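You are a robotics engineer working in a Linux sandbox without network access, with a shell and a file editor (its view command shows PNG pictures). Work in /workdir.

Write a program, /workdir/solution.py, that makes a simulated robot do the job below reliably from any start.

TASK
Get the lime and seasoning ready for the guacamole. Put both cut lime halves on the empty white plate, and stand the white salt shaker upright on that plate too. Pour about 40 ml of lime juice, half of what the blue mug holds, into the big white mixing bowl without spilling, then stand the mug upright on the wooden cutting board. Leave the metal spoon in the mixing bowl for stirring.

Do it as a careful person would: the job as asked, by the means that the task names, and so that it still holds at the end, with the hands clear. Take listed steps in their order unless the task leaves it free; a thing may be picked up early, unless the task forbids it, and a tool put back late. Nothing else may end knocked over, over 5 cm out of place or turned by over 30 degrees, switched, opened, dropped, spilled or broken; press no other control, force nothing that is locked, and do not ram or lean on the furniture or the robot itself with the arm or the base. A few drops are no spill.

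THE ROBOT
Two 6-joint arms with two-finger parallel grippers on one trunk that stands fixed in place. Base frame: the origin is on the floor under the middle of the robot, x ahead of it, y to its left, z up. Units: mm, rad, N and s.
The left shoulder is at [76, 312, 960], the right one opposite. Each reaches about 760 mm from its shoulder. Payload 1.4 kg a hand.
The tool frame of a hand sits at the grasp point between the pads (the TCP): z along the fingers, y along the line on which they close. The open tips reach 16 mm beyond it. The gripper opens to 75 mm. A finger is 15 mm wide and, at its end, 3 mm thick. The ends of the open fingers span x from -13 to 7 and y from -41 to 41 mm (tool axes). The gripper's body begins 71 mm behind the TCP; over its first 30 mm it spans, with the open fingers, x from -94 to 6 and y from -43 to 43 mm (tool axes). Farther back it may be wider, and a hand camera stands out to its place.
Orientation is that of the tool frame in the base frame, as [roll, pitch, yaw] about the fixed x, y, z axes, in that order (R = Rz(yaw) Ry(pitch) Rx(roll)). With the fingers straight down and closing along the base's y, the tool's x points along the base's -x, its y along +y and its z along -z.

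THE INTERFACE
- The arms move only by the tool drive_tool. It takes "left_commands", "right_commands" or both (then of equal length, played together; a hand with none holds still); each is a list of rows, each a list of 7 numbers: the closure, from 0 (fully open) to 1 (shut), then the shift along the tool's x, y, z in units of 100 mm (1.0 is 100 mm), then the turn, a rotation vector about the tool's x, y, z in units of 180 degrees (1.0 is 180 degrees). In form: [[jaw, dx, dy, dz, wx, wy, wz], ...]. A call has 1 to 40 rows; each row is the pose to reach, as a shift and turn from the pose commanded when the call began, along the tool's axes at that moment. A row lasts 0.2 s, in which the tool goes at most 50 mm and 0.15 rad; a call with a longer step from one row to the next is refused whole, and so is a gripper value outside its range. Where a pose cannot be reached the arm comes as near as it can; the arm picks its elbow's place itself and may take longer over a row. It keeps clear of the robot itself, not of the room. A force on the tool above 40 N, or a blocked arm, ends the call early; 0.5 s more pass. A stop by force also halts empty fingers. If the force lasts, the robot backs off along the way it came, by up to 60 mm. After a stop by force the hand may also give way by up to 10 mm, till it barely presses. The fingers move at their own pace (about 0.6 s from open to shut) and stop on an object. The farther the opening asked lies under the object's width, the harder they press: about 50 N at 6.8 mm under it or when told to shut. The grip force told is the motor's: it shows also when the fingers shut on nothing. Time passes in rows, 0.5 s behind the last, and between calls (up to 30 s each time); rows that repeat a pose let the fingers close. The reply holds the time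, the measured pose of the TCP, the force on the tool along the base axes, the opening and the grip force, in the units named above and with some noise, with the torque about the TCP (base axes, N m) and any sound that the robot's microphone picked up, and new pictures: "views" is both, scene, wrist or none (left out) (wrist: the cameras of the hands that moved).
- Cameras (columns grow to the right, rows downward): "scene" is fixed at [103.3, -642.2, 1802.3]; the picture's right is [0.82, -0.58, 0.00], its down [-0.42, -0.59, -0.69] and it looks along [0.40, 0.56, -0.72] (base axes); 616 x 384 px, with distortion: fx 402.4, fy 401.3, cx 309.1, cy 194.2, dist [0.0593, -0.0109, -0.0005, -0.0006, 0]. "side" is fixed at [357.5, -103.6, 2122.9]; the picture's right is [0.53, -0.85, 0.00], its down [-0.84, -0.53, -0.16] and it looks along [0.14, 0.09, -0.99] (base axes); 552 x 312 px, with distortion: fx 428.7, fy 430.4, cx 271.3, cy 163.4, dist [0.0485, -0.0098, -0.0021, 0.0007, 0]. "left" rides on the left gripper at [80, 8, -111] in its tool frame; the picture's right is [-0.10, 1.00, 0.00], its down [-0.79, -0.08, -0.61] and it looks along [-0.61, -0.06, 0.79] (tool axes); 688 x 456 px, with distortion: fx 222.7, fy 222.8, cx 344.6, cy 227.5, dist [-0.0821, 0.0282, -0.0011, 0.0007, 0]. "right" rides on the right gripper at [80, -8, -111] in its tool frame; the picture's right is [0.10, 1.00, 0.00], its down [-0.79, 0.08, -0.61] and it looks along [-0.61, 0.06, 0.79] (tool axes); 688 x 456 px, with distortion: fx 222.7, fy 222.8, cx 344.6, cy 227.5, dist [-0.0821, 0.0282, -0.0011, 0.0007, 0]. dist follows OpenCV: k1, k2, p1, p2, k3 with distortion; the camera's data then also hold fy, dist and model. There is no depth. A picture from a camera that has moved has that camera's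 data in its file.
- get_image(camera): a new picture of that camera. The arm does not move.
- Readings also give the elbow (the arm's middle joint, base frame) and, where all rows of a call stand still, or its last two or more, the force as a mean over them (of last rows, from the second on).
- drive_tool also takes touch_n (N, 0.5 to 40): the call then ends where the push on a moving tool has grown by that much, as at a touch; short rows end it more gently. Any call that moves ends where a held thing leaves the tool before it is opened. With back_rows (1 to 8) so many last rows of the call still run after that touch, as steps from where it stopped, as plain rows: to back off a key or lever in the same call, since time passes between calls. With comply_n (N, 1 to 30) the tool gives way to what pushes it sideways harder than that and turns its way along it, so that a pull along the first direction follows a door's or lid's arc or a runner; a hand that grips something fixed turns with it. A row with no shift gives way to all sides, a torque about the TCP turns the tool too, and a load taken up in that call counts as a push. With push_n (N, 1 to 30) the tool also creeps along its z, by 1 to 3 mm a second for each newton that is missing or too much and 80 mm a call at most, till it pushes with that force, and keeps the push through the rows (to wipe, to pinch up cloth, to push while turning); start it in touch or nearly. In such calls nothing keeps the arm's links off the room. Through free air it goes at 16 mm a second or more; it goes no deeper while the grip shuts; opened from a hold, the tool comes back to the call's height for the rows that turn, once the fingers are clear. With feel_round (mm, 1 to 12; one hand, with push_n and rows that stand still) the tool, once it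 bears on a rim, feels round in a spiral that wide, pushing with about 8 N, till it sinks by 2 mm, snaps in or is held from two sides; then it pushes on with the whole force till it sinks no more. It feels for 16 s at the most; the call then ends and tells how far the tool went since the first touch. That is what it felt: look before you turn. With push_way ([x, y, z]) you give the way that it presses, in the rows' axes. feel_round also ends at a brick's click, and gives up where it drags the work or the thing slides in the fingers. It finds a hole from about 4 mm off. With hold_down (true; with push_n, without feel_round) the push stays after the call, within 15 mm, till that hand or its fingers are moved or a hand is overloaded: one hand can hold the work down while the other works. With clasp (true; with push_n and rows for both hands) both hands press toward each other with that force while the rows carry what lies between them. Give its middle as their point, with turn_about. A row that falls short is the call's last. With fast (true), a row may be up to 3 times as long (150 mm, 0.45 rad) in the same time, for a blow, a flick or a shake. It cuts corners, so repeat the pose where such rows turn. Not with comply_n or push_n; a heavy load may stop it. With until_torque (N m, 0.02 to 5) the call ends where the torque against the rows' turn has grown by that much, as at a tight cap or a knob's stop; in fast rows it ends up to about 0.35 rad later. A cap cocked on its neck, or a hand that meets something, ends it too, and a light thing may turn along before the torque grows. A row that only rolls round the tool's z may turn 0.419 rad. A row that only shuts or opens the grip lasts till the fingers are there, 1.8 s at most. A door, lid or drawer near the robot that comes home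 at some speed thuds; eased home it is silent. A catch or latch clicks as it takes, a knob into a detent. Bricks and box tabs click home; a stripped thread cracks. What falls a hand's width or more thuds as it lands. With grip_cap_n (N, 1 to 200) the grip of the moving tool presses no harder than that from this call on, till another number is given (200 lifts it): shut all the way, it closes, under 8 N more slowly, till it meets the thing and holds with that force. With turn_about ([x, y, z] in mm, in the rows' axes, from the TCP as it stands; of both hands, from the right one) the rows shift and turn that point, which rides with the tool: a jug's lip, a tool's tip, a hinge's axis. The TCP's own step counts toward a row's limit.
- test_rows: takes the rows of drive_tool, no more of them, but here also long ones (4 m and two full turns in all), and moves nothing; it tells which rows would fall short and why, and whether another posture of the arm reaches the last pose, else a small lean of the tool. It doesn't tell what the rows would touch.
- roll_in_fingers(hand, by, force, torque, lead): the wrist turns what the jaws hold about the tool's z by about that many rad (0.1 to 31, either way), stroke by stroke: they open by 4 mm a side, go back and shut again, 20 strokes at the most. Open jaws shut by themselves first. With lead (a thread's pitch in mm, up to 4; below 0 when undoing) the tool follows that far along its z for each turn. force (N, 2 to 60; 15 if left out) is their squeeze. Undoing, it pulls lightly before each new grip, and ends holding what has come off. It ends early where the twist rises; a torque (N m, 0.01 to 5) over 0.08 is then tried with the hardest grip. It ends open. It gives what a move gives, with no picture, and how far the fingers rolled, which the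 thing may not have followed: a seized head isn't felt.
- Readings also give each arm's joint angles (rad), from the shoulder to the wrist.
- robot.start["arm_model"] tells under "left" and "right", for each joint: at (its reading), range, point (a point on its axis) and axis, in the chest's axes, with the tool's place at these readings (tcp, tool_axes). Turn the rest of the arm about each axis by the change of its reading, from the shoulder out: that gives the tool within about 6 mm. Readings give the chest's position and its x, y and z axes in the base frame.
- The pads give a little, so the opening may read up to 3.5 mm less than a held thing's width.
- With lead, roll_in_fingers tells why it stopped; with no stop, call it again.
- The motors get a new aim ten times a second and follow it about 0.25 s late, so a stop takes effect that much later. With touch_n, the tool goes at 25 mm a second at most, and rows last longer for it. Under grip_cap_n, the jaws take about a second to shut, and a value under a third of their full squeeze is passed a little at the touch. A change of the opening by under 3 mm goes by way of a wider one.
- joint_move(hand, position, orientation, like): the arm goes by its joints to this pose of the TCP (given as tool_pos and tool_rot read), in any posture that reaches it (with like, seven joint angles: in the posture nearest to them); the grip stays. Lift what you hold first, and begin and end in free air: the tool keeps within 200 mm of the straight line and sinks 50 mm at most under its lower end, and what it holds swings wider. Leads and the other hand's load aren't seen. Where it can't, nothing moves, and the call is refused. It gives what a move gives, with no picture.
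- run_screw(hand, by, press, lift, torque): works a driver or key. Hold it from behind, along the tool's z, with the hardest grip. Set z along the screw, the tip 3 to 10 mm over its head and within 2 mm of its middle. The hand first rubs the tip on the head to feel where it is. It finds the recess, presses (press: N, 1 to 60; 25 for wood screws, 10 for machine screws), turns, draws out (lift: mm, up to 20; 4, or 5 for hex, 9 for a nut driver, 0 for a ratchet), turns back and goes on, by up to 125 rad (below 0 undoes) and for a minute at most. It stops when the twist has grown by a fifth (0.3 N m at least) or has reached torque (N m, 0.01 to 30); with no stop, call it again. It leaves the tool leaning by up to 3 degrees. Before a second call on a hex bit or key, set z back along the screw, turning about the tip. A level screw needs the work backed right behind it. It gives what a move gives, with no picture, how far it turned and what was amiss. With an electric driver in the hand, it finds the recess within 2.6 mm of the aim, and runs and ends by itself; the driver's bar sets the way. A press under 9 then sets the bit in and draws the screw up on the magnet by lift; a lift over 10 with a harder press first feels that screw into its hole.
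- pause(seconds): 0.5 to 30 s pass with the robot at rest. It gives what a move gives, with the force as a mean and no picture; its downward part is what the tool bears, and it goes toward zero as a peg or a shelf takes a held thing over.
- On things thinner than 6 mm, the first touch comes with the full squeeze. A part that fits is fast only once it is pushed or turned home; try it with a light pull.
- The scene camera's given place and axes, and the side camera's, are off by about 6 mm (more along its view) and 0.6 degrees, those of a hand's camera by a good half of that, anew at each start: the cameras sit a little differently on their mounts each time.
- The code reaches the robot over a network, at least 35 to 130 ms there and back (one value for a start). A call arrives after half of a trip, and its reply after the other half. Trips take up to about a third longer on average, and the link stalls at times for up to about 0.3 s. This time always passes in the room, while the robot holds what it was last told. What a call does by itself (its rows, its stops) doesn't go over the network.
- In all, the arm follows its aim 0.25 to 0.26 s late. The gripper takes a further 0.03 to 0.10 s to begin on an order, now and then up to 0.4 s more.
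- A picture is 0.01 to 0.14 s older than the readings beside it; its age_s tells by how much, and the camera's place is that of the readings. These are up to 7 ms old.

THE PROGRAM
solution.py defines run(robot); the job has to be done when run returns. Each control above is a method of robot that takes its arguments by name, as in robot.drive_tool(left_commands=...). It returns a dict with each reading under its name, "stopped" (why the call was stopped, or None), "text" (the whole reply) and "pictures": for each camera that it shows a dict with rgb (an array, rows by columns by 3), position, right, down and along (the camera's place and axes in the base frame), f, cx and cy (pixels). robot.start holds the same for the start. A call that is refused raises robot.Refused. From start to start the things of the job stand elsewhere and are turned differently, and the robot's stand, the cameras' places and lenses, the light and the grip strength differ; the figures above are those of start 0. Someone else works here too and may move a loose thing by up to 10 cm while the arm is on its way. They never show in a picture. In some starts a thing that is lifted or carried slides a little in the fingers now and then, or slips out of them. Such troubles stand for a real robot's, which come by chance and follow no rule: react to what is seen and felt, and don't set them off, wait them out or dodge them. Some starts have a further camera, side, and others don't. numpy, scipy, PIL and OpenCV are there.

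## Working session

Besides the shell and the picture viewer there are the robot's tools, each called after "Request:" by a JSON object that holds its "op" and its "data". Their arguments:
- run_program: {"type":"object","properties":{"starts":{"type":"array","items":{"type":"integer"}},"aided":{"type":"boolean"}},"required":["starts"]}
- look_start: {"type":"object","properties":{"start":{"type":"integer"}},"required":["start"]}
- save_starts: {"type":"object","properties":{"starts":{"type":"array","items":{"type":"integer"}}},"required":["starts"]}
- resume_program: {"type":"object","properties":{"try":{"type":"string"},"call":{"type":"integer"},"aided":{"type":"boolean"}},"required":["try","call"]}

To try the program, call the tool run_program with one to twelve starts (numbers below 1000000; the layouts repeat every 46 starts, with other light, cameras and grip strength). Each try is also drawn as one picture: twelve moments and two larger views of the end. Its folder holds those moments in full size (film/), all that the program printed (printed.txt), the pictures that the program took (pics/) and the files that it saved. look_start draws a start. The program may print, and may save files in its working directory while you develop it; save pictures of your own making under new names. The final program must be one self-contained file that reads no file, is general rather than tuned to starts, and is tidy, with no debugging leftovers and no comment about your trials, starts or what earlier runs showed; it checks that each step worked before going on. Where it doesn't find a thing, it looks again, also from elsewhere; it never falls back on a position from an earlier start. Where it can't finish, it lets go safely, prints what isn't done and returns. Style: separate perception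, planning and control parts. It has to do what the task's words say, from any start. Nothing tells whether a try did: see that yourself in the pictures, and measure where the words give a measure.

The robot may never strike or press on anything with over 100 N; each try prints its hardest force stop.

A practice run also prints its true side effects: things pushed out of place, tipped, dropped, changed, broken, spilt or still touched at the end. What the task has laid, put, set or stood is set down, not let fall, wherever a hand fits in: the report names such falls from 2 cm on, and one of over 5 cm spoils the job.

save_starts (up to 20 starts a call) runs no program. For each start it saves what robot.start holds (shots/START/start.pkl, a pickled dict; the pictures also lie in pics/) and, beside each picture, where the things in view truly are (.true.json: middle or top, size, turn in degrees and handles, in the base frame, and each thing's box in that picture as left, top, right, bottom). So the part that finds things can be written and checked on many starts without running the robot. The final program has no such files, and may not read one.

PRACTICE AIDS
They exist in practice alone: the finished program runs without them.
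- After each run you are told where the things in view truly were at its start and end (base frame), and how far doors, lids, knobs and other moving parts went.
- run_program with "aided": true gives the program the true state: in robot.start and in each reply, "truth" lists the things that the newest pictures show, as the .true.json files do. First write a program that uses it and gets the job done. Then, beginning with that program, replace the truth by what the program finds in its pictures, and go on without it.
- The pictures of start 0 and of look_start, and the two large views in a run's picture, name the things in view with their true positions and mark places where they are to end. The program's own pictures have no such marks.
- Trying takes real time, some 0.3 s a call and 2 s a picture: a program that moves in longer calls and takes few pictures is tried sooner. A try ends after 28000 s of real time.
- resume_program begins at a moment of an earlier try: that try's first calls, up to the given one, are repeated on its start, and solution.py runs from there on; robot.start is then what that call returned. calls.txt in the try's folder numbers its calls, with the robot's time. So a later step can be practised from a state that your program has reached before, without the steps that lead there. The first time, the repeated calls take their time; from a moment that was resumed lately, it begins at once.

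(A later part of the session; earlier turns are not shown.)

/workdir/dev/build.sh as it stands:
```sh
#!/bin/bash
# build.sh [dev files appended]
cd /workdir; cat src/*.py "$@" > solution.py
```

```bash
cd /workdir && cat src/c*.py
```

```text
# ======================================================================================
# PLANNING: many candidate poses are rated by reach and clearance; ways go by joint angles
# ======================================================================================

ROOMY = 45.0  # a gap that is as good as any larger one
TRAVEL_GAP = 22.0
TRAIL = 18.0  # how far a travelling hand may hang below its way
HOVER = 65.0  # how far before a grasp or a setting down the straight way begins
HEAVY = 2.0  # the weight from which a load's sag matters
MOST_DROOP = 13.5 * DEG  # how far the hand may hang below its aim
EASY = 1.2  # the cost of a plan that isn't worth bettering by a stop on the way
SECOND_STOP = 2.0  # the cost of needing a further stop
TURNS = np.arange(-180, 180, 7.5) * DEG
PARKED = {hand: hand_pose((270, -380 * MIRROR[hand], 1150), 0.0, 35 * DEG) for hand in HANDS}
PAD = np.array([1.0, 0.0, 10.0])  # the middle of the fingertips' pads
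FLATTEST = 70 * DEG  # the hand's pitch up to which its camera stays above what the mug stands on
SPOON_NECK = np.array([-58.0, 0.0, 14.0])


@dataclass
class Grip:
    opening: float  # on the way to the thing
    release: float  # on the way from it
    force: float
    widths: tuple  # the openings that a good hold may read
    press: float = 0.0  # how far the fingertips go on down before they shut
    pace: float = 14.0  # the mm a row at which the thing is lifted


GRIPS = {"lime": Grip(74, 62, 14, (36, 54)), "salt": Grip(72, 60, 40, (36.5, 44)),
         "mug": Grip(42, 38, 60, (0.8, 26), pace=4.0), "spoon": Grip(34, 26, 30, (1.2, 16), press=6.0)}


class Room:
    """What an arm has to keep clear of."""

    def __init__(self, world, hand, without=()):
        names = [name for name in world.anchors if name not in without and world.holders[name] != hand]
        self.to_board = inverse(world.pose("board"))
        self.walls = [(inverse(world.pose(name)), shape_of(name).walls) for name in names if shape_of(name).walls]
        self.balls = [placed(world.pose(name), shape_of(name).knobs) for name in names
                      if shape_of(name).knobs is not None] + world.leaning_spoon

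    def ground_gap(self, spheres):
        """The least gap to counter and board."""
        beyond = np.abs(carry(self.to_board, spheres[..., :3]) - UP * BOARD_THICKNESS / 2)
        beyond -= np.r_[BOARD_HALF, BOARD_THICKNESS / 2]
        board = np.linalg.norm(np.maximum(beyond, 0), axis=-1) + np.minimum(beyond.max(-1), 0)
        return (np.minimum(board, spheres[..., 2] - COUNTER_TOP) - spheres[..., 3]).min(-1)

    def thing_gap(self, spheres):
        """The least gap to the things and to whatever stands behind the board."""
        centres, radii = spheres[..., :3].reshape(-1, 3), spheres[..., 3].ravel()
        gap = np.minimum(ROOMY + radii, BOARD_HALF[0] + 25 - carry(self.to_board, centres)[:, 0])
        for to_thing, walls in self.walls:
            local = carry(to_thing, centres)
            near = np.flatnonzero(np.linalg.norm(local, axis=1) < 150 + ROOMY + radii)
            section = np.c_[np.hypot(local[near, 0], local[near, 1]), local[near, 2]]
            for r0, z0, r1, z1, thickness in walls:
                start, run = np.array([r0, z0]), np.array([r1 - r0, z1 - z0])
                nearest = start + np.clip((section - start) @ run / (run @ run), 0, 1)[:, None] * run
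                gap[near] = np.minimum(gap[near], np.linalg.norm(section - nearest, axis=1) - thickness)
        for balls in self.balls:
            low, high = (balls[:, :3] - balls[:, 3:]).min(0), (balls[:, :3] + balls[:, 3:]).max(0)
            near = np.flatnonzero(np.linalg.norm(centres - np.clip(centres, low, high), axis=1) < ROOMY + radii)
            gap[near] = np.minimum(gap[near], (cdist(centres[near], balls[:, :3]) - balls[:, 3]).min(1))
        return (gap - radii).reshape(spheres.shape[:-1]).min(-1)

    def gap(self, spheres):
        return np.minimum(self.ground_gap(spheres), self.thing_gap(spheres))


def worry(margin, scale=5.0):
    """The cost of a small margin; endless where none is left."""
    return np.where(margin > 0, np.exp(-np.maximum(margin, 0) / scale), np.inf)


def add_cost(costs, cost_of, poses):
    """Add to the costs of those poses that aren't ruled out yet."""
    able = np.flatnonzero(np.isfinite(costs))
    if len(able):
        costs[able] += cost_of(poses[able])


def combinations(*values):
    """Arrays that together run through every combination of the values."""
    return [array.ravel() for array in np.meshgrid(*values, indexing="ij")]


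def backed_off(tool, distance):
    """Tool poses drawn back along the fingers and upward: the way of open fingers."""
    return shift(distance * unit(0.6 * UP - tool[..., :3, 2])) @ tool


def lifted(tool, distance):
    """Tool poses raised and drawn back a little: the way of a load."""
    return shift(distance * unit(3 * UP - tool[..., :3, 2])) @ tool


def landing(name, in_hand, pitch=FLATTEST):
    """Tool poses in a thing's frame, from where it first touches to where it stands.

    A mug that has swung so far in the fingers that the hand would need more than this pitch
    touches with its foot's edge, and is rocked upright about that.
    """
    tool = inverse(in_hand)
    excess = np.pi - tilt_of(tool) - pitch
    if name != "mug" or excess < 2 * DEG:
        return tool[None]
    edge = spin(2, bearing(tool[:3, 2])) @ shift([MUG_FOOT, 0, 0])
    tools = edge @ spin(1, np.linspace(excess, 0, 20)) @ inverse(edge) @ tool
    pads = carry(tools, [PAD])[:, 0]
    return shift(pads - pads[0]) @ tools[0]


def straight_way(arm, start, goal):
    """Joint angles along the straight way between two tool poses."""
    twist = twist_between(start, goal)
    count = 1 + int(max(np.linalg.norm(twist[:3]) / 4, np.linalg.norm(twist[3:]) / DEG))
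    return arm.solve(np.array([nudged(start, twist * k) for k in np.linspace(0, 1, count + 1)]))[0]


class Planner:
    """Plans for one arm in the room as it is known now, without some things."""

    def __init__(self, world, hand, without=()):
        self.world, self.hand, self.arm = world, hand, world.arm(hand)
        self.room = Room(world, hand, without)
        self.load = world.load_of(hand) if world.load_of(hand) not in without else None

    def heading(self, place):
        return bearing(place - ARM_BASE[self.hand])

    def cost(self, tools, opening):
        """How near tool poses are to the arm's limits and to bumping into something."""
        def bumping(angles):
            body, fingers = arm_spheres(self.hand, self.arm.frames(angles), opening)
            return 2 * worry(self.room.gap(body)) + worry(self.room.thing_gap(fingers), 4.0)

        angles, slack = self.arm.solve(tools)
        costs = worry(slack - 0.5) + 0.1 * (angles[:, 4] - np.pi / 2) ** 2 + 0.03 * angles[:, 5] ** 2
        add_cost(costs, bumping, angles)
        return costs

    def visit_cost(self, tools, opening, costs=0.0):
        """The cost of coming to tool poses and of leaving them along the straight ways."""
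        costs = costs + 0.3 * worry(self.arm.solve(lifted(tools, HOVER))[1] + 3)
        add_cost(costs, lambda tools: self.cost(tools, opening), tools)
        for distance in (12, 25, 45, HOVER):
            add_cost(costs, lambda tools: 0.15 * self.cost(backed_off(tools, distance), opening), tools)
        return costs

    def droop_cost(self, tools, name, in_hand):
        """The cost of how far the hand hangs below its aim with this thing in it."""
        if shape_of(name).weight < HEAVY:
            return np.zeros(len(tools))
        angles = self.arm.solve(tools)[0]
        give = arm_give(self.hand, angles, carry(in_hand, [shape_of(name).centre])[0])
        aims = self.arm.read_pose(angles + 0.9 * shape_of(name).weight * give)
        droop = np.arccos(np.clip((np.sum(aims[:, :3, :3] * tools[:, :3, :3], (1, 2)) - 1) / 2, -1, 1))
        return np.exp(np.minimum(droop - MOST_DROOP, 5 * DEG) / (1.2 * DEG))

    def setting(self, name, in_hand, poses, costs):
        """The best of these poses for setting down a thing so held, and its cost."""
        def load_cost(tools):
            spheres = [placed(lifted(tools, height) @ in_hand, shape_of(name).spheres) for height in (0, 15, 30)]
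            return worry(self.room.thing_gap(np.concatenate(spheres, 1)) + 2, 8.0)

        in_hand = inverse(landing(name, in_hand)[-1])
        tools = poses @ inverse(in_hand)
        costs = self.visit_cost(tools, GRIPS[kind_of(name)].release, costs)
        add_cost(costs, load_cost, tools)
        add_cost(costs, lambda tools: self.droop_cost(tools, name, in_hand), tools)
        return poses[costs.argmin()], costs.min()

    def raised(self, angles, height):
        """A posture with the tool so much higher, drawn toward the robot as far as that needs."""
        tool = self.arm.frames(angles)[3]
        inward = -level(self.heading(tool[:3, 3]))
        across = np.cross(inward, UP)
        options = [nudged(tool, np.r_[height * UP + back * inward, -across * rise * DEG])
                   for back, rise in itertools.product((0, 20, 45, 80, 130), (0, 10, 20))]
        found, slack = self.arm.solve(np.array(options))
        return found[np.argmax(np.minimum(slack, 3))]

    def detours(self, start, goal):
        heights = (0, 30, 60, 100, 150, 200)
        outs, ins = ([end] + [self.raised(end, height) for height in heights[1:]] for end in (start, goal))
        for i, j in sorted(itertools.product(range(len(heights)), repeat=2), key=lambda ij: sum(ij) + max(ij)):
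            yield [start, outs[i], ins[j], goal]
        parked = self.arm.solve(PARKED[self.hand])[0]
        for i, j in itertools.product((1, 3, 5), repeat=2):
            yield [start, outs[i], np.r_[outs[i][0], parked[1:]], np.r_[ins[j][0], parked[1:]], ins[j], goal]

    def route(self, goal):
        """Legs of joint angles from where the arm is to a tool pose, clear of everything and no higher than needed."""
        start, (goal, slack) = self.world.angles(self.hand), self.arm.solve(goal)
        if slack < -6:
            raise Trouble("the place is out of reach")
        room, best, best_lack = copy.copy(self.room), None, np.inf
        room.balls = room.balls + [self.world.spheres(other) + [0, 0, 0, 15] for other in HANDS if other != self.hand]
        for stops in self.detours(start, goal):
            legs = [np.linspace(a, b, 2 + int(np.abs(b - a).max() / 0.02)) for a, b in zip(stops, stops[1:])
                    if a is not b]
            frames = self.arm.frames(np.vstack(legs))
            parts = list(arm_spheres(self.hand, frames, self.world.opening[self.hand]))
            if self.load:
                poses = frames[3] @ self.world.in_hand(self.load)
                parts.append(placed(poses, shape_of(self.load).spheres))
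                if self.load == "mug" and tilt_of(poses).max() > max(21 * DEG, *tilt_of(poses[[0, -1]])) + 4 * DEG:
                    continue
            way = np.r_[0, np.cumsum(np.linalg.norm(np.diff(frames[3][:, :3, 3], axis=0), axis=1))]
            gaps = np.array([room.gap(spheres - [0, 0, TRAIL, 0]) for spheres in parts])
            wanted = np.minimum(np.minimum(gaps[:, :1] + 0.2 * way, gaps[:, -1:] + 0.2 * (way[-1] - way)), TRAVEL_GAP)
            lack = (wanted - gaps).max()
            if lack < best_lack:
                best, best_lack = legs, lack
            if lack < 2:
                break
        if best_lack > 0.7 * TRAVEL_GAP:
            raise Trouble("there is no free way")
        return best


# ---- goals: goal(planner, name, in_hand) tells the best pose for a thing so held, and its cost


def on_plate(world, name):
    if name not in world.anchors or "plate" not in world.anchors or world.holders[name]:
        return False
    return np.linalg.norm((world.place(name) - world.place("plate"))[:2]) < (42 if name == "salt" else 68)


def all_turns(places, costs):
    """Upright poses at these places, turned every way, with the places' costs."""
    return (shift(places)[:, None] @ spin(2, TURNS)).reshape(-1, 4, 4), np.repeat(costs, len(TURNS))


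def onto_plate(planner, name, in_hand):
    """The lime halves go to the edge of the plate's floor and leave room for the salt."""
    world = planner.world
    middle = world.place("plate") + PLATE_FLOOR * UP
    inner = middle + np.vstack([[0, 0, 0], ring(15, 0, 0, 8)[:, :3], ring(28, 0, 0, 16)[:, :3]])
    if name == "salt":
        return planner.setting(name, in_hand, *all_turns(inner, np.zeros(len(inner))))
    outer = middle + np.vstack([ring(43, 0, 0, 20), ring(33, 0, 0, 16)])[:, :3]
    room = cdist(outer, inner)
    for other in LIMES:
        if other != name and on_plate(world, other):
            room = np.minimum(room, cdist([world.place(other)], inner))
    costs = 1.5 * worry(room.max(1) - FOOTPRINT["lime"] - FOOTPRINT["salt"], 9.0) - (outer - middle)[:, 0] / 1000
    return planner.setting(name, in_hand, *all_turns(outer, costs + 0.05))


def board_spots(world, name, step):
    """Places on the board that are well away from its edges and from the other things."""
    size, spots = FOOTPRINT[kind_of(name)], grid(world.place("board"), BOARD_HALF, step) + BOARD_TOP * UP
    spots = spots[world.on_board(spots, size + 20)]
    for other in world.anchors:
        if other not in (name, "board", "plate"):
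            outline = carry(world.pose(other), np.vstack([solid.corners for solid in shape_of(other).solids]))
            spots = spots[cdist(spots[:, :2], outline[:, :2]).min(1) > size + 15]
            spots = spots[np.linalg.norm((spots - world.place(other))[:, :2], axis=1) > FOOTPRINT[kind_of(other)]]
    return spots


def onto_board(planner, name, in_hand):
    """Somewhere in easy reach on the board, clear of the ways that the spoon has to take."""
    world = planner.world
    spots = board_spots(world, name, 30)
    costs = np.linalg.norm((spots - ARM_BASE[planner.hand])[:, :2], axis=1) / 1000
    if name != "spoon" and "spoon" in world.anchors:
        base = min(ARM_BASE.values(), key=lambda base: np.linalg.norm(base - world.place("spoon")))
        ways = np.vstack([np.linspace(base, world.place(end), 30) for end in ("spoon", "bowl")])
        costs += 1.5 * np.exp(-(cdist(spots[:, :2], ways[:, :2]).min(1) / 110) ** 2)
    pose, cost = None, np.inf
    for some in np.array_split(np.argsort(costs), 1 + len(spots) // 35):
        if len(some) and np.isinf(cost):
            pose, cost = planner.setting(name, in_hand, *all_turns(spots[some], costs[some]))
    return pose, cost


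def into_bowl(planner, name, in_hand):
    """The hand rolls over, so that the spoon's head comes to the bowl's floor with its handle over the rim."""
    floor = planner.world.place("bowl") + BOWL_FLOOR * UP
    heading, pitch, roll, along = combinations(
        planner.heading(floor) + np.arange(-45, 46, 15) * DEG, np.arange(30, 94, 7) * DEG,
        np.arange(-135, 136, 9) * DEG, (-40, -25, -10, 5))
    poses = hand_pose([0, 0, 0], heading, pitch) @ spin(2, roll) @ in_hand
    slope = np.arcsin(-poses[:, 2, 0])
    poses[:, :3, 3] = floor + along[:, None] * level(bearing(poses[:, :3, 0]))
    spheres = placed(poses, SPOON_SPHERES)
    poses[:, 2, 3] += floor[2] - (spheres[..., 2] - spheres[..., 3]).min(1)

    def leaning(poses):
        gap = planner.room.thing_gap(placed(poses, SPOON_SPHERES[SPOON_SPHERES[:, 0] < -60]))
        return worry(gap, 3.0) + gap / 50

    costs = np.where(np.abs(slope - 46 * DEG) < 14 * DEG, ((slope - 46 * DEG) / (25 * DEG)) ** 2, np.inf)
    add_cost(costs, leaning, poses)
    costs = planner.visit_cost(poses @ inverse(in_hand), GRIPS[name].release, costs)
    return poses[costs.argmin()], costs.min()


@dataclass
class Pour:
    """Ways of tilting the mug sideways about its lip; each field may hold many."""
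    lip: np.ndarray  # the place over which the lip stays, as high as the mug's lowest point
    way: np.ndarray  # the bearing toward which the mug tilts
    side: np.ndarray  # 1 or -1: the lip is a quarter turn left or right of the handle

    def __getitem__(self, index):
        return Pour(self.lip[index], self.way[index], self.side[index])

    def pose(self, tilt):
        return (shift(self.lip + MUG_HEIGHT * np.cos(tilt) * UP) @ spin(2, self.way) @ spin(1, tilt)
                @ shift([-MUG_WALL, 0, -MUG_HEIGHT]) @ spin(2, -self.side * np.pi / 2))


def over_bowl(planner, name, in_hand):
    """The mug pours near the bowl's middle, above its rim and toward the scene camera; this tells a Pour."""
    rim = planner.world.place("bowl") + BOWL_HEIGHT * UP
    offsets = np.vstack([[0, 0, 0], ring(25, 0, 0, 6)[:, :3], ring(50, 0, 0, 12)[:, :3]])
    index, height, way, side = combinations(np.arange(len(offsets)), (14, 26), np.arange(30, 170, 10) * DEG, (-1, 1))
    pours = Pour(rim + offsets[index] + height[:, None] * UP, planner.heading(rim) - side * way, side)
    costs = (np.linalg.norm(offsets[index] + 12 * level(pours.way), axis=1) / 60) ** 4 + height / 150
    costs += 0.2 * (1 - np.cos(pours.way - bearing(planner.world.scene_eye - rim)))
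    for tilt in np.array([80, 66, 48]) * DEG:
        tools = pours.pose(tilt) @ inverse(in_hand)
        add_cost(costs, lambda tools: (planner.cost(tools, 14) + planner.droop_cost(tools, name, in_hand)) / 2, tools)
        add_cost(costs, lambda pours: worry(planner.room.gap(placed(pours.pose(tilt), SHAPES[name].spheres))), pours)
    return pours[costs.argmin()], costs.min()


# ---- grasps


@dataclass
class Move:
    """A grasp and the goal that it is chosen for."""
    cost: float
    hand: str = None
    tool: np.ndarray = None
    goal: object = None


def pinch(point, depth, heading, pitch, cost=0.0):
    """Holds on a point of the spoon, with the fingertips so far below it."""
    askew = np.array([0, -8, 8, -16, 16]) * DEG
    place = point + (6 * np.cos(pitch) + 5 * np.sin(pitch) - depth) * UP
    return hand_pose(place, heading + askew, pitch) @ shift(-PAD), cost + (askew / (20 * DEG)) ** 2


def holds_on(name):
    """Lists of tool poses in a thing's frame, with their costs; those of one list hold it much alike."""
    kind = kind_of(name)
    if kind == "lime":
        return [(hand_pose(22 * UP, TURNS, pitch * DEG), 0.0) for pitch in (20, 28, 35, 41, 46, 50, 53)]
    if kind == "salt":
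        return [(hand_pose(height * UP, TURNS, pitch * DEG) @ shift([3, 0, -depth]), cost)
                for height, depth, cost in ((68, 0, 0.0), (79, 4, 0.1), (84, 10, 0.5))
                for pitch in (40, 50, 58, 65, 71, 76, 80, 83)]
    if kind == "spoon":
        return [pinch(np.array([x, 0, z]), z - 2, end, pitch * DEG, cost) for end in (0, np.pi)
                for x, z, cost in ((-108, 7, 0.0), (-122, 5, 0.2)) for pitch in (18, 28, 37, 44)]
    return [(hand_pose([[39.5, 0, height]], np.pi, pitch * DEG) @ shift([4, 0, -16]), cost)
            for pitch, height, cost in ((40, 42, 0.0), (50, 46, 0.15), (55, 50, 0.4), (60, 52, 0.7), (66, 55, 1.1))]


def holds_for_a_stop(name):
    """Holds that will do for turning a thing or for bringing it nearer."""
    if name == "spoon":
        return [pinch(SPOON_NECK, 3, end, pitch * DEG) for end in (0, np.pi) for pitch in (5, 15, 25, 33, 40, 46, 51)]
    if name == "salt":
        turn, roll = combinations(np.arange(-180, 180, 5) * DEG, np.array([0, -12, 12]) * DEG)
        tops = np.outer(87 - 20 * np.abs(roll), UP)
        return holds_on(name) + [
            (hand_pose(tops, turn, pitch * DEG) @ spin(2, roll) @ shift([3, 0, -short]), (short / 11)**3 + np.abs(roll))
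            for short in (8, 11, 14, 17) for pitch in (80, 82, 84, 87, 90)]
    if name == "mug":
        return holds_on(name) + [
            (hand_pose((MUG_HEIGHT - 11) * UP + side * MUG_WALL * level(part + np.pi / 2), part, pitch * DEG)
             @ shift([2, 0, -2]), 0.0)
            for side in (-1, 1) for pitch in (10, 25, 40, 55) for part in np.array_split(TURNS, 16)]
    return holds_on(name)


def plan_grasp(world, name, goal, holds):
    """The move that is best for taking the thing and for the goal after that."""
    pose, best = world.pose(name), Move(np.inf)
    options = []
    for hand in HANDS:
        taker, carrier = Planner(world, hand), Planner(world, hand, [name])
        for tools, extra in holds:
            costs = taker.visit_cost(pose @ tools, GRIPS[kind_of(name)].opening, extra)
            tool = tools[costs.argmin()]
            options.append((costs.min() + carrier.droop_cost([pose] @ tool, name, inverse(tool))[0], carrier, tool))
    for cost, carrier, tool in sorted(options, key=lambda option: option[0]):
        if cost < best.cost:
            cost += goal(carrier, name, inverse(tool))[1]
            best = min(best, Move(cost, carrier.hand, pose @ tool, goal), key=lambda move: move.cost)
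    return best


def stop_on_the_way(world, name, goal):
    """A goal: a pose on the board from which the thing is easily brought to this goal."""
    spots = np.vstack([world.place(name), board_spots(world, name, 45)])
    apart = np.linalg.norm((spots - world.place(name))[:, :2], axis=1)
    spots = spots[np.argsort(apart)[:12 if name == "mug" else 40]]
    poses, costs = all_turns(spots, np.full(len(spots), np.inf))
    for hand in HANDS:
        planner = Planner(world, hand, [name])
        options = [(np.min(extra) + goal(planner, name, inverse(tools[0]))[1], tools[0])
                   for tools, extra in holds_on(name)]
        for rest, tool in sorted(options, key=lambda option: option[0])[:4]:
            costs = np.minimum(costs, planner.visit_cost(poses @ tool, GRIPS[kind_of(name)].opening, rest))
    if shape_of(name).round:
        costs = np.repeat(costs.reshape(len(spots), -1).min(1), len(TURNS))
    else:
        easy = np.argsort(costs)[:200]
        turns = np.abs(wrap(bearing(poses[:, None, :3, 0]) - bearing(poses[easy, :3, 0])))
        gone = cdist(poses[:, :2, 3], poses[easy, :2, 3])
        costs = np.minimum(costs, np.min(costs[easy] + SECOND_STOP + turns / (40 * DEG) + gone / 200, 1))
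    if name == "spoon":
        costs[~world.on_board(carry(poses, [[SPOON_END, 0, 0]])[:, 0], 10)] = np.inf
        poses = np.vstack([poses @ spin(0, lean * DEG) for lean in (0, -20, 20)])
        costs = np.r_[costs, costs + 0.2, costs + 0.2]
    return lambda planner, name, in_hand: planner.setting(name, in_hand, poses, costs)


def plan_move(world, name, goal):
    """The move to the goal or, where that is hard, to a stop from which it is easier."""
    move = plan_grasp(world, name, goal, holds_on(name))
    if move.cost > EASY:
        detour = plan_grasp(world, name, stop_on_the_way(world, name, goal), holds_for_a_stop(name))
        if detour.cost + 0.4 < move.cost:
            return detour
    if not move.hand:
        raise Trouble(f"the {name} is out of reach")
    return move


def plan_look(world, point, slant, nearest):
    """A free hand and a tool pose from which its camera looks down on a point at about this slant."""
    best = Move(np.inf)
    for hand in (hand for hand in HANDS if not world.load_of(hand)):
        planner = Planner(world, hand)
        heading, pitch, roll, aside, distance = combinations(
            planner.heading(point) + np.arange(-40, 41, 20) * DEG, np.arange(5, 90, 8) * DEG,
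            np.array([-100, -55, 0, 55, 100]) * DEG, np.array([16, 22, 28]) * DEG, nearest + np.array([0, 35, 80, 140]))
        tools = hand_pose([0, 0, 0], heading, pitch) @ spin(2, roll)
        cameras = tools @ world.mounts[hand] @ spin(0, aside)
        tools[:, :3, 3] = point - distance[:, None] * cameras[:, :3, 2] - cameras[:, :3, 3]
        costs = ((np.arccos(-cameras[:, 2, 2]) - slant) / (20 * DEG)) ** 2 + distance / 400 + 0.15 * roll**2
        add_cost(costs, lambda tools: worry(tools[:, 2, 3] - BOARD_TOP - 50), tools)
        add_cost(costs, lambda tools: planner.cost(tools, FULL_OPENING), tools)
        add_cost(costs, lambda tools: planner.cost(shift(-18 * UP) @ tools, FULL_OPENING), tools)
        best = min(best, Move(costs.min(), hand, tools[costs.argmin()]), key=lambda move: move.cost)
    if not best.hand:
        raise Trouble("no hand can look there")
    return best
```

```bash
cd /workdir && cat src/e*.py
```

```text
# ======================================================================================
# THE JOB: each step is done, checked, and tried anew where the check fails
# ======================================================================================

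TRIES = 5
LIGHT_GRIP = 8.0  # the squeeze at which the mug's handle turns in the fingers
JUICE_TO_KEEP, JUICE_SLACK = 40.0, 8.0
# The mug's tilt at which it is still safe to carry, at which it is about to pour, and at which half is left.
CARRY_TILT, READY_TILT, HALF_TILT = 48 * DEG, 61 * DEG, 75.7 * DEG
ML_FOR_A_RAD = 4.3 / DEG


class Job:
    def __init__(self, robot):
        self.world = World()
        self.body = Body(robot, self.world)
        self.views = []
        self.last_seen = {}
        self.pour_tilt, self.poured, self.spoon_laid = HALF_TILT, False, False

    # ---- seeing

    def look(self, *cameras, at=()):
        """Take pictures. Search anew for the things looked at, and for others that have moved.

        Tell whether the pictures confirm all the things that were looked at.
        """
        world = self.world
        for name in world.anchors:
            if name in at or world.holders[name]:
                world.unsettle(name)
        self.views = [self.body.picture(camera) for camera in cameras]
        sureness = world.absorb_all(self.views)
        least = dict.fromkeys(sureness, -0.15 if "scene" in cameras else -1.0)
        least.update({name: -0.06 for name in sureness if world.holders[name] in cameras})
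        least.update(dict.fromkeys(at, SURE))
        doubted = [name for name in sureness if sureness[name] < least[name]]
        if doubted:
            more = [*self.body.cameras, *(world.holders[name] for name in doubted if world.holders[name])]
            self.views += [self.body.picture(camera) for camera in more if camera not in cameras]
            for name in doubted:
                if world.holders[name]:
                    world.look_between_fingers(name, self.views)
                else:
                    world.look_for(name, self.views, world.place(name), 130)
            sureness = world.absorb_all(self.views)
        return all(sureness[name] > SURE for name in at)

    def inspect(self, point, slant, nearest, at=()):
        """Look down on a point with a hand's camera, from no nearer than so many mm."""
        move = plan_look(self.world, point, slant, nearest)
        self.make_room(move.hand)
        self.travel(move.hand, move.tool)
        return self.look(move.hand, at=at)

    def survey(self):
        """Find the things that aren't known, from the parked hands and then from above the board."""
        world = self.world
        self.views = [self.body.picture(camera) for camera in (*self.body.cameras, *HANDS)]
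        for view in self.views[-2:]:
            if world.opening[view.name] > 70:
                world.calibrate_mount(view)
        missing = world.survey(self.views)
        for across in (0, -200, 200, -400):
            if missing and "board" in world.anchors:
                fixed = self.views[:len(self.body.cameras)]
                self.inspect(carry(world.pose("board"), [[0, across, BOARD_THICKNESS]])[0], 40 * DEG, 280)
                self.views = fixed + self.views
                missing = world.survey(self.views)

    def lose(self, name):
        self.last_seen[name] = self.world.place(name)
        self.world.forget(name)

    def need(self, *names):
        """Find those of the things that aren't known: where they were last seen, and else anywhere."""
        world = self.world
        if all(name in world.anchors for name in names):
            return
        self.make_room(None)
        self.look(*self.body.cameras, *HANDS)
        for name in names:
            if name not in world.anchors and name in self.last_seen:
                world.look_for(name, self.views, self.last_seen[name], 220)
        if any(name not in world.anchors for name in names):
            self.survey()
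        for name in names:
            if name not in world.anchors:
                raise Trouble(f"the {name} can't be found")

    # ---- moving

    def rise(self):
        """Bring the hands up from wherever they hang, and park them."""
        for hand in HANDS:
            tool = self.world.tool(hand)
            if tool[2, 3] < BOARD_TOP + 60:
                options = hand_pose([tool[0, 3] - 10, tool[1, 3], BOARD_TOP + 60], 0.0, np.arange(10, 60, 5) * DEG)
                slack = self.world.arm(hand).solve(options)[1]
                self.body.slide(hand, options[np.argmax(np.minimum(slack, 5))], 35)
            self.body.slide(hand, PARKED[hand], 35)

    def travel(self, hand, tool):
        if not self.world.load_of(hand):
            self.body.correct_aim(hand)
        for leg in Planner(self.world, hand).route(tool):
            self.body.follow(hand, leg, 22 if self.world.load_of(hand) else 34)
        self.body.settle(hand, tool, 8.0, 2)

    def slide(self, hand, tool, pace, tolerance):
        self.body.slide(hand, tool, pace, keep_bias=True)
        self.body.settle(hand, tool, tolerance)

    def park(self, hand):
        if np.linalg.norm(self.world.tool(hand)[:3, 3] - PARKED[hand][:3, 3]) > 40:
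            self.travel(hand, PARKED[hand])

    def make_room(self, hand):
        for other in HANDS:
            if other != hand and not self.world.load_of(other):
                self.park(other)

    # ---- taking and setting down

    def approach(self, name, hand, tool):
        """Bring the open fingers round a thing, looking twice on the way; tell whether it has stayed for that."""
        world, planned = self.world, self.world.pose(name)
        self.make_room(hand)
        self.body.open(hand, GRIPS[kind_of(name)].opening)
        self.travel(hand, backed_off(tool, HOVER))
        for cameras, distance, tolerance in (((hand, "scene"), 25, 3.0), ((hand,), 0, 1.5)):
            if not self.look(*cameras, at=[name]):
                self.lose(name)
                raise Trouble(f"the {name} isn't where it was")
            moved = twist_between(planned, world.pose(name)) * ([1, 1, 1, 0, 0, not shape_of(name).round])
            aim = nudged(planned, moved) @ inverse(planned) @ tool
            miss = twist_between(tool, aim)
            if np.linalg.norm(miss[:3]) > 14 or np.linalg.norm(miss[3:]) > 15 * DEG:
                self.body.slide(hand, backed_off(tool, HOVER), 14)
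                return False
            self.slide(hand, backed_off(aim, distance), 12, tolerance)
        return True

    def take(self, name, hand):
        world, body, grip = self.world, self.body, GRIPS[kind_of(name)]
        if grip.press:
            body.slide(hand, shift(-grip.press * UP) @ world.tool(hand), 4, keep_bias=True)
        width = body.squeeze(hand, grip.force)
        if not grip.widths[0] < width < grip.widths[1]:
            raise Trouble(f"the fingers shut to {width:.0f} mm on the {name}")
        tool = world.tool(hand)
        hold = inverse(tool) @ world.pose(name)
        world.put_in_hand(name, hand, hold)
        body.weight[hand] = shape_of(name).weight
        body.slide(hand, lifted(tool, HOVER), grip.pace)
        body.weigh(hand)
        body.settle(hand, lifted(tool, HOVER), 8.0, 1)
        self.look(hand)
        if name == "mug" and (not self.look(hand, "scene", at=[name]) or mismatch(hold, world.in_hand(name)) > 50):
            self.put_back(name)
            raise Trouble("the mug has swung in the fingers")

    def aim_at(self, name, goal):
        """What the goal tells for the held thing as it is held now."""
        world = self.world
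        aim, cost = goal(Planner(world, world.holders[name]), name, world.in_hand(name))
        if not np.isfinite(cost):
            raise Trouble(f"there is no place for the {name} in reach")
        return aim

    def touch_down(self, hand, tools):
        """Lower the load along the tool poses of its landing."""
        body = self.body
        body.slide(hand, shift(-2 * UP) @ tools[0], 6, keep_bias=True)
        body.settle(hand, tools[0], 3.0, 2)
        body.unload(hand)
        if len(tools) > 1:
            body.squeeze(hand, LIGHT_GRIP)
            body.follow(hand, self.world.arm(hand).solve(tools)[0], 4)

    def lower(self, name, goal, *support):
        """Bring a held thing to its goal, looking twice on the way; tell its pose there."""
        world, hand = self.world, self.world.holders[name]
        for count in range(4):
            pose = self.aim_at(name, goal)
            hover = lifted(pose @ landing(name, world.in_hand(name))[0], HOVER)
            if count and mismatch(world.tool(hand), hover) < 35:
                break
            self.travel(hand, hover)
            if not self.look(hand, "scene", at=support):
                raise Trouble(f"the {support[0]} isn't under the {name}")
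        self.slide(hand, lifted(pose @ landing(name, world.in_hand(name))[0], 20), 12, 3.0)
        self.look(hand)
        self.touch_down(hand, pose @ landing(name, world.in_hand(name)))
        return pose

    def let_go(self, name, pose):
        hand = self.world.holders[name]
        self.world.put(name, pose, 4.0)
        self.withdraw(hand, GRIPS[kind_of(name)].release)
        if not self.look(hand, at=[name]):
            self.lose(name)
            raise Trouble(f"the {name} isn't where it was set down")

    def set_down(self, name, goal, *support):
        self.let_go(name, self.lower(name, goal, *support))

    def put_back(self, name):
        """Set a thing that has just been lifted straight down again, without turning the hand."""
        world, hand = self.world, self.world.holders[name]
        tools = landing(name, world.in_hand(name), np.pi - tilt_of(world.tool(hand)))
        above = world.tool(hand) @ inverse(tools[0])
        pose = shift(world.grounded(above[:3, 3], name)) @ spin(2, bearing(above[:3, 0]))
        self.touch_down(hand, pose @ tools)
        self.let_go(name, pose)

    def withdraw(self, hand, opening):
        self.body.weight[hand] = 0.0
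        self.body.open(hand, opening)
        self.body.slide(hand, backed_off(self.world.tool(hand), HOVER), 14)

    def fetch(self, name, goal):
        """Take a thing in a way that suits the goal, setting it down on the way where that helps."""
        if self.world.holders[name]:
            self.set_down(name, onto_board)
        for _ in range(6):
            move = plan_move(self.world, name, goal)
            if self.approach(name, move.hand, move.tool):
                self.take(name, move.hand)
                if move.goal is goal:
                    return
                self.set_down(name, move.goal)
        raise Trouble(f"no good hold on the {name} was found")

    # ---- the steps

    def get_ready(self):
        self.rise()
        self.survey()
        self.need("board")

    def put_on_plate(self, name):
        self.need("plate", name)
        if not on_plate(self.world, name):
            self.fetch(name, onto_plate)
            self.set_down(name, onto_plate, "plate")

    def tilt_mug(self, pour, tilt, pace, tolerance):
        world, hand = self.world, self.world.holders["mug"]
        self.slide(hand, pour.pose(tilt) @ inverse(world.in_hand("mug")), pace, tolerance)

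    def pour_out(self, pour):
        """Tilt the mug as far as leaves the juice to keep, and back."""
        world, body, hand = self.world, self.body, self.world.holders["mug"]
        try:
            self.tilt_mug(pour, self.pour_tilt - 2 * DEG, 2.5, 10.0)
            self.look(hand, *body.cameras)
            for _ in range(4):
                short = self.pour_tilt - tilt_of(world.pose("mug"))
                if short > 0.25 * DEG:
                    lip = shift(carry(pour.pose(self.pour_tilt), [MUG_HEIGHT * UP])[0]) @ spin(2, pour.way)
                    body.slide(hand, lip @ spin(1, short) @ inverse(lip) @ world.tool(hand), 2.5, keep_bias=True)
            body.wait(1.0)
        finally:
            self.tilt_mug(pour, READY_TILT, 10, 10.0)

    def juice_left(self):
        """The ml that the scene camera shows in the tilted mug, or NaN where it shows no clear level."""
        self.look(self.world.holders["mug"], *self.body.cameras)
        amount, fit = self.world.juice(self.views[1])
        return amount if fit > 0.7 else np.nan

    def pour(self):
        world = self.world
        self.need("bowl", "mug")
        self.fetch("mug", over_bowl)
        hand = world.holders["mug"]
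        for _ in range(3):
            pour, bowl, hold = self.aim_at("mug", over_bowl), world.pose("bowl"), world.in_hand("mug")
            self.travel(hand, pour.pose(CARRY_TILT) @ inverse(hold))
            seen = self.look(hand, "scene", at=["bowl", "mug"])
            if seen and mismatch(bowl, world.pose("bowl")) < 10 and mismatch(hold, world.in_hand("mug")) < 25:
                break
        else:
            raise Trouble("the mug doesn't come to rest over the bowl")
        self.tilt_mug(pour, READY_TILT, 8, 3.0)
        level_is_clear = abs(self.juice_left() - 2 * JUICE_TO_KEEP) < JUICE_SLACK
        self.pour_out(pour)
        self.poured = True
        excess = self.juice_left() - JUICE_TO_KEEP
        if level_is_clear and excess > JUICE_SLACK:
            self.pour_tilt += (excess - JUICE_SLACK / 2) / ML_FOR_A_RAD
            self.pour_out(pour)
        self.tilt_mug(pour, CARRY_TILT, 10, 10.0)

    def stand_mug(self):
        self.need("mug")
        if not self.world.holders["mug"] and not self.mug_stands():
            self.fetch("mug", onto_board)
        if self.world.holders["mug"]:
            self.set_down("mug", onto_board)

    def lay_spoon(self):
        world = self.world
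        self.need("bowl")
        if self.spoon_near_bowl() and self.sees_spoon_in_bowl():
            return
        self.need("spoon")
        world.leaning_spoon = []
        if not world.holders["spoon"]:
            self.inspect(carry(world.pose("spoon"), [SPOON_NECK])[0], 30 * DEG, 170, at=["spoon"])
        self.fetch("spoon", into_bowl)
        hand = world.holders["spoon"]
        pose = self.lower("spoon", into_bowl, "bowl")
        self.lose("spoon")
        self.withdraw(hand, GRIPS["spoon"].release)
        world.leaning_spoon = [placed(pose, SPOON_SPHERES + [0, 0, 0, 8])]
        if not self.sees_spoon_in_bowl():
            raise Trouble("the spoon doesn't show in the bowl")

    def spoon_near_bowl(self):
        """Whether the spoon is missing and was last seen over the bowl."""
        if "spoon" in self.world.anchors or "spoon" not in self.last_seen:
            return False
        return np.linalg.norm((self.last_seen["spoon"] - self.world.place("bowl"))[:2]) < BOWL_RADIUS + 30

    def sees_spoon_in_bowl(self):
        for slant in (20 * DEG, 55 * DEG):
            self.inspect(self.world.place("bowl") + BOWL_HEIGHT / 2 * UP, slant, 270, at=["bowl"])
            self.spoon_laid = self.world.spoon_in_bowl(self.views[0]) > 0.16
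            if self.spoon_laid:
                break
        return self.spoon_laid

    # ---- what is done

    def mug_stands(self):
        world = self.world
        return "mug" in world.anchors and not world.holders["mug"] and world.on_board(world.place("mug"), 35)

    def steps(self):
        """The steps in their order: what each is for, whether that holds now, and how it is done."""
        world = self.world
        limes = sorted(LIMES, key=lambda name: world.place(name)[0] if name in world.anchors else np.inf)
        return [*((f"the {name} on the plate", on_plate(world, name), partial(self.put_on_plate, name))
                  for name in (*limes, "salt")),
                ("half of the juice in the bowl", self.poured, self.pour),
                ("the mug on the board", self.poured and self.mug_stands(), self.stand_mug),
                ("the spoon in the bowl", self.spoon_laid, self.lay_spoon)]

    def review(self):
        """Clear the hands away, and see whether all is still in its place."""
        self.make_room(None)
        self.look(*self.body.cameras, *HANDS)

    # ---- coping

    def recover(self):
        """Get the hands out of whatever went wrong, and look how things stand."""
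        world, body = self.world, self.body
        for hand in HANDS:
            if world.load_of(hand) and not body.holds(hand):
                self.lose(world.load_of(hand))
            if not world.load_of(hand) and (body.closure[hand] == 1 or world.tool(hand)[2, 3] < BOARD_TOP + 100):
                self.withdraw(hand, min(world.opening[hand] + 25, FULL_OPENING))
        self.look(*body.cameras)

    def attempt(self, step):
        for count in range(TRIES):
            try:
                if count:
                    self.recover()
                return step()
            except Trouble as trouble:
                print("Trouble:", trouble)
        raise Trouble("too many tries have failed")

    def put_away(self):
        for hand in HANDS:
            if self.world.load_of(hand):
                self.set_down(self.world.load_of(hand), onto_board)
        self.make_room(None)

    def work(self):
        self.attempt(self.get_ready)
        for _ in range(16):
            if all(holds for _, holds, _ in self.steps()):
                self.attempt(self.review)
            left = [step for _, holds, step in self.steps() if not holds]
            if not left:
                return
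            self.attempt(left[0])
        raise Trouble("things don't stay in their places")


def run(robot):
    job = Job(robot)
    try:
        job.work()
        print("All is done.")
    except Trouble as trouble:
        print("Giving up:", trouble)
        with contextlib.suppress(Trouble):
            job.attempt(job.put_away)
        print("Not done:", "; ".join(purpose for purpose, holds, _ in job.steps() if not holds))
```

```bash
cd /workdir && cat src/d*.py; dev/build.sh dev/hook.py; python -c "import solution"; rm -f log.txt joints.pkl
```

```text
# ======================================================================================
# CONTROL: ways become rows for the robot; what the soft joints fall short is made up for
# ======================================================================================

FRICTION = np.array([0.2, 0.45, 0.45, 0.25, 0.28, 0.12]) * DEG
PITCH_JOINTS = np.array([False, True, True, True, False, False])
MOST_BIAS = np.array([1.0, 1.5, 1.5, 2.5, 2.0, 2.0]) * DEG


class Body:
    """Moves the arms and the fingers, and keeps the world's readings fresh.

    A joint's aim leads its angle by the sag under the load, by the rub of its friction,
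    and by a bias: what these two leave unexplained.
    """

    def __init__(self, robot, world):
        self.robot, self.world = robot, world
        self.note(robot.start)
        self.aim = dict(world.read)
        self.rub = {hand: np.zeros(6) for hand in HANDS}
        self.closure = dict.fromkeys(HANDS, 0.0)
        self.weight = dict.fromkeys(HANDS, 0.0)
        self.cameras = [name for name in ("scene", "side") if name in robot.start["pictures"]]
        world.scene_eye = np.array(robot.start["pictures"]["scene"]["position"], float)
        for hand in HANDS:
            world.mounts[hand] = inverse(world.read[hand]) @ camera_pose(robot.start["pictures"][hand])

    def note(self, reply):
        for hand in HANDS:
            pose = shift(reply[hand + "_tool_pos"])
            pose[:3, :3] = Rotation.from_euler("xyz", reply[hand + "_tool_rot"]).as_matrix()
            self.world.note_arm(hand, pose, reply[hand + "_width"])

    def picture(self, camera):
        view = View(camera, self.robot.get_image(camera=camera)["pictures"][camera])
        if camera in HANDS:
            self.world.note_arm(camera, view.given @ inverse(self.world.mounts[camera]), self.world.opening[camera])
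        return view

    def wait(self, seconds):
        self.note(self.robot.pause(seconds=seconds))

    def holds(self, hand):
        """Whether the shut fingers have something of the load's width between them."""
        load = self.world.load_of(hand)
        return bool(load) and self.world.opening[hand] > GRIPS[kind_of(load)].widths[0]

    def guess_aim(self, hand):
        """Work the aim out from the readings, after a call that didn't get to its end."""
        angles = self.world.angles(hand)
        sag = self.weight[hand] * self.give(hand, angles)
        self.rub[hand] = -np.clip(sag, -FRICTION, FRICTION)
        self.aim[hand] = self.world.arm(hand).read_pose(angles + sag + self.rub[hand])

    def correct_aim(self, hand):
        """An empty hand in free air trails its aim by friction alone; any more is an error in the aim."""
        angles = self.world.angles(hand)
        lead = self.world.arm(hand).true_angles(self.aim[hand]) - angles
        if np.any(np.abs(lead) > FRICTION + DEG):
            self.aim[hand] = self.world.arm(hand).read_pose(angles + self.rub[hand])

    def send(self, hand, poses, **options):
        """Drive through poses, as the robot reads them, one for each row."""
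        while len(poses):
            steps = inverse(self.aim[hand]) @ poses[:40]
            turns = Rotation.from_matrix(steps[:, :3, :3]).as_rotvec()
            rows = np.c_[np.full(len(steps), self.closure[hand]), steps[:, :3, 3] / 100, turns / np.pi]
            try:
                reply = self.robot.drive_tool(**{hand + "_commands": rows.tolist()}, **options)
            except self.robot.Refused as refusal:
                raise Trouble(f"the robot refused a move: {refusal}") from refusal
            self.note(reply)
            short = re.search(r"out of reach.*?row (\d+)", reply["text"])
            if reply["stopped"] or short:
                self.guess_aim(hand)
            else:
                self.aim[hand] = self.aim[hand] @ steps[-1]
            if reply["stopped"]:
                raise Trouble(f"the {hand} arm was stopped: {reply['stopped']}")
            poses = poses[int(short[1]) if short else 40:]
            if self.world.load_of(hand) and not self.holds(hand):
                raise Trouble(f"the {self.world.load_of(hand)} slipped out")

    def rows_along(self, hand, poses, pace):
        """Poses along these, so many mm apart, that ease in and out."""
        poses = np.concatenate([[self.aim[hand]], poses])
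        twists = np.array([twist_between(a, b) for a, b in zip(poses, poses[1:])])
        sizes = np.maximum(np.linalg.norm(twists[:, :3], axis=1), 300 * np.linalg.norm(twists[:, 3:], axis=1)) + 1e-6
        way = np.r_[0, np.cumsum(sizes)]
        count = int(way[-1] / pace) + 2
        speeds = np.minimum(np.minimum(np.arange(count) + 1, count - np.arange(count)), 2)
        stations = np.cumsum(speeds) / speeds.sum() * way[-1]
        index = np.clip(np.searchsorted(way, stations) - 1, 0, len(twists) - 1)
        rows = [nudged(poses[i], twists[i] * (station - way[i]) / sizes[i]) for i, station in zip(index, stations)]
        return rows + rows[-1:]

    def give(self, hand, angles):
        """How far the joints give way for each newton that the load weighs."""
        load = self.world.load_of(hand)
        return arm_give(hand, angles, carry(self.world.in_hand(load), [shape_of(load).centre])[0] if load else PAD)

    def bias(self, hand):
        angles = self.world.angles(hand)
        lead = self.world.arm(hand).true_angles(self.aim[hand]) - angles
        return lead - self.weight[hand] * self.give(hand, angles) - self.rub[hand]

    def weigh(self, hand):
        """Correct the weight of a freely hanging load by how far the wrist sags."""
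        give, weight = self.give(hand, self.world.angles(hand))[3], self.weight[hand]
        change = self.bias(hand)[3] * give / (give**2 + 0.01**2)
        self.weight[hand] = np.clip(weight + change, 0.75 * weight, 1.3 * weight)

    def follow(self, hand, path, pace, keep_bias=False):
        """Drive along a way of true joint angles.

        Under a heavy load the aim comes back at the end, so that friction bears a part of the weight:
        the robot takes too wide a gap between aim and pose for a blocked arm.
        """
        bias = np.clip(self.bias(hand), -MOST_BIAS, MOST_BIAS) * keep_bias
        sags, rubs = self.weight[hand] * self.give(hand, path), [self.rub[hand]]
        for step, sag in zip(np.diff(path, axis=0), sags):
            limit = FRICTION + 0.1 * np.abs(sag)
            rubs.append(np.clip(rubs[-1] + 5 * step, -limit, limit))
        aims = self.world.arm(hand).read_pose(path + sags + rubs + bias)
        rows, self.rub[hand] = self.rows_along(hand, aims[1:], pace), rubs[-1]
        if self.weight[hand] > HEAVY:
            self.rub[hand] = np.where(PITCH_JOINTS & (sags[-1] < -FRICTION), 0.6 * limit, rubs[-1])
            rows += [rows[-1], self.world.arm(hand).read_pose(path[-1] + sags[-1] + self.rub[hand] + bias)]
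        self.send(hand, np.array(rows))

    def slide(self, hand, goal, pace, keep_bias=False):
        """Go straight to a tool pose."""
        self.follow(hand, straight_way(self.world.arm(hand), self.world.tool(hand), goal), pace, keep_bias)

    def settle(self, hand, goal, tolerance, tries=3):
        """Go on toward a tool pose till the readings are within so many mm of it."""
        for _ in range(tries):
            miss = twist_between(self.world.tool(hand), goal)
            if np.linalg.norm(miss[:3]) + 40 * np.linalg.norm(miss[3:]) < tolerance + 0.4:
                break
            self.slide(hand, goal, 8, keep_bias=True)

    def unload(self, hand):
        """Let what the load stands on take its weight."""
        self.weight[hand] = 0.0
        self.follow(hand, np.array([self.world.angles(hand)] * 2), 8)

    def open(self, hand, opening):
        self.closure[hand] = 1 - opening / FULL_OPENING
        self.send(hand, np.array([self.aim[hand]] * 2))

    def squeeze(self, hand, force):
        """Shut the fingers with this force; tell their opening."""
        self.closure[hand] = 1.0
        self.send(hand, np.array([self.aim[hand]] * 3), grip_cap_n=force)
        return self.world.opening[hand]
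```

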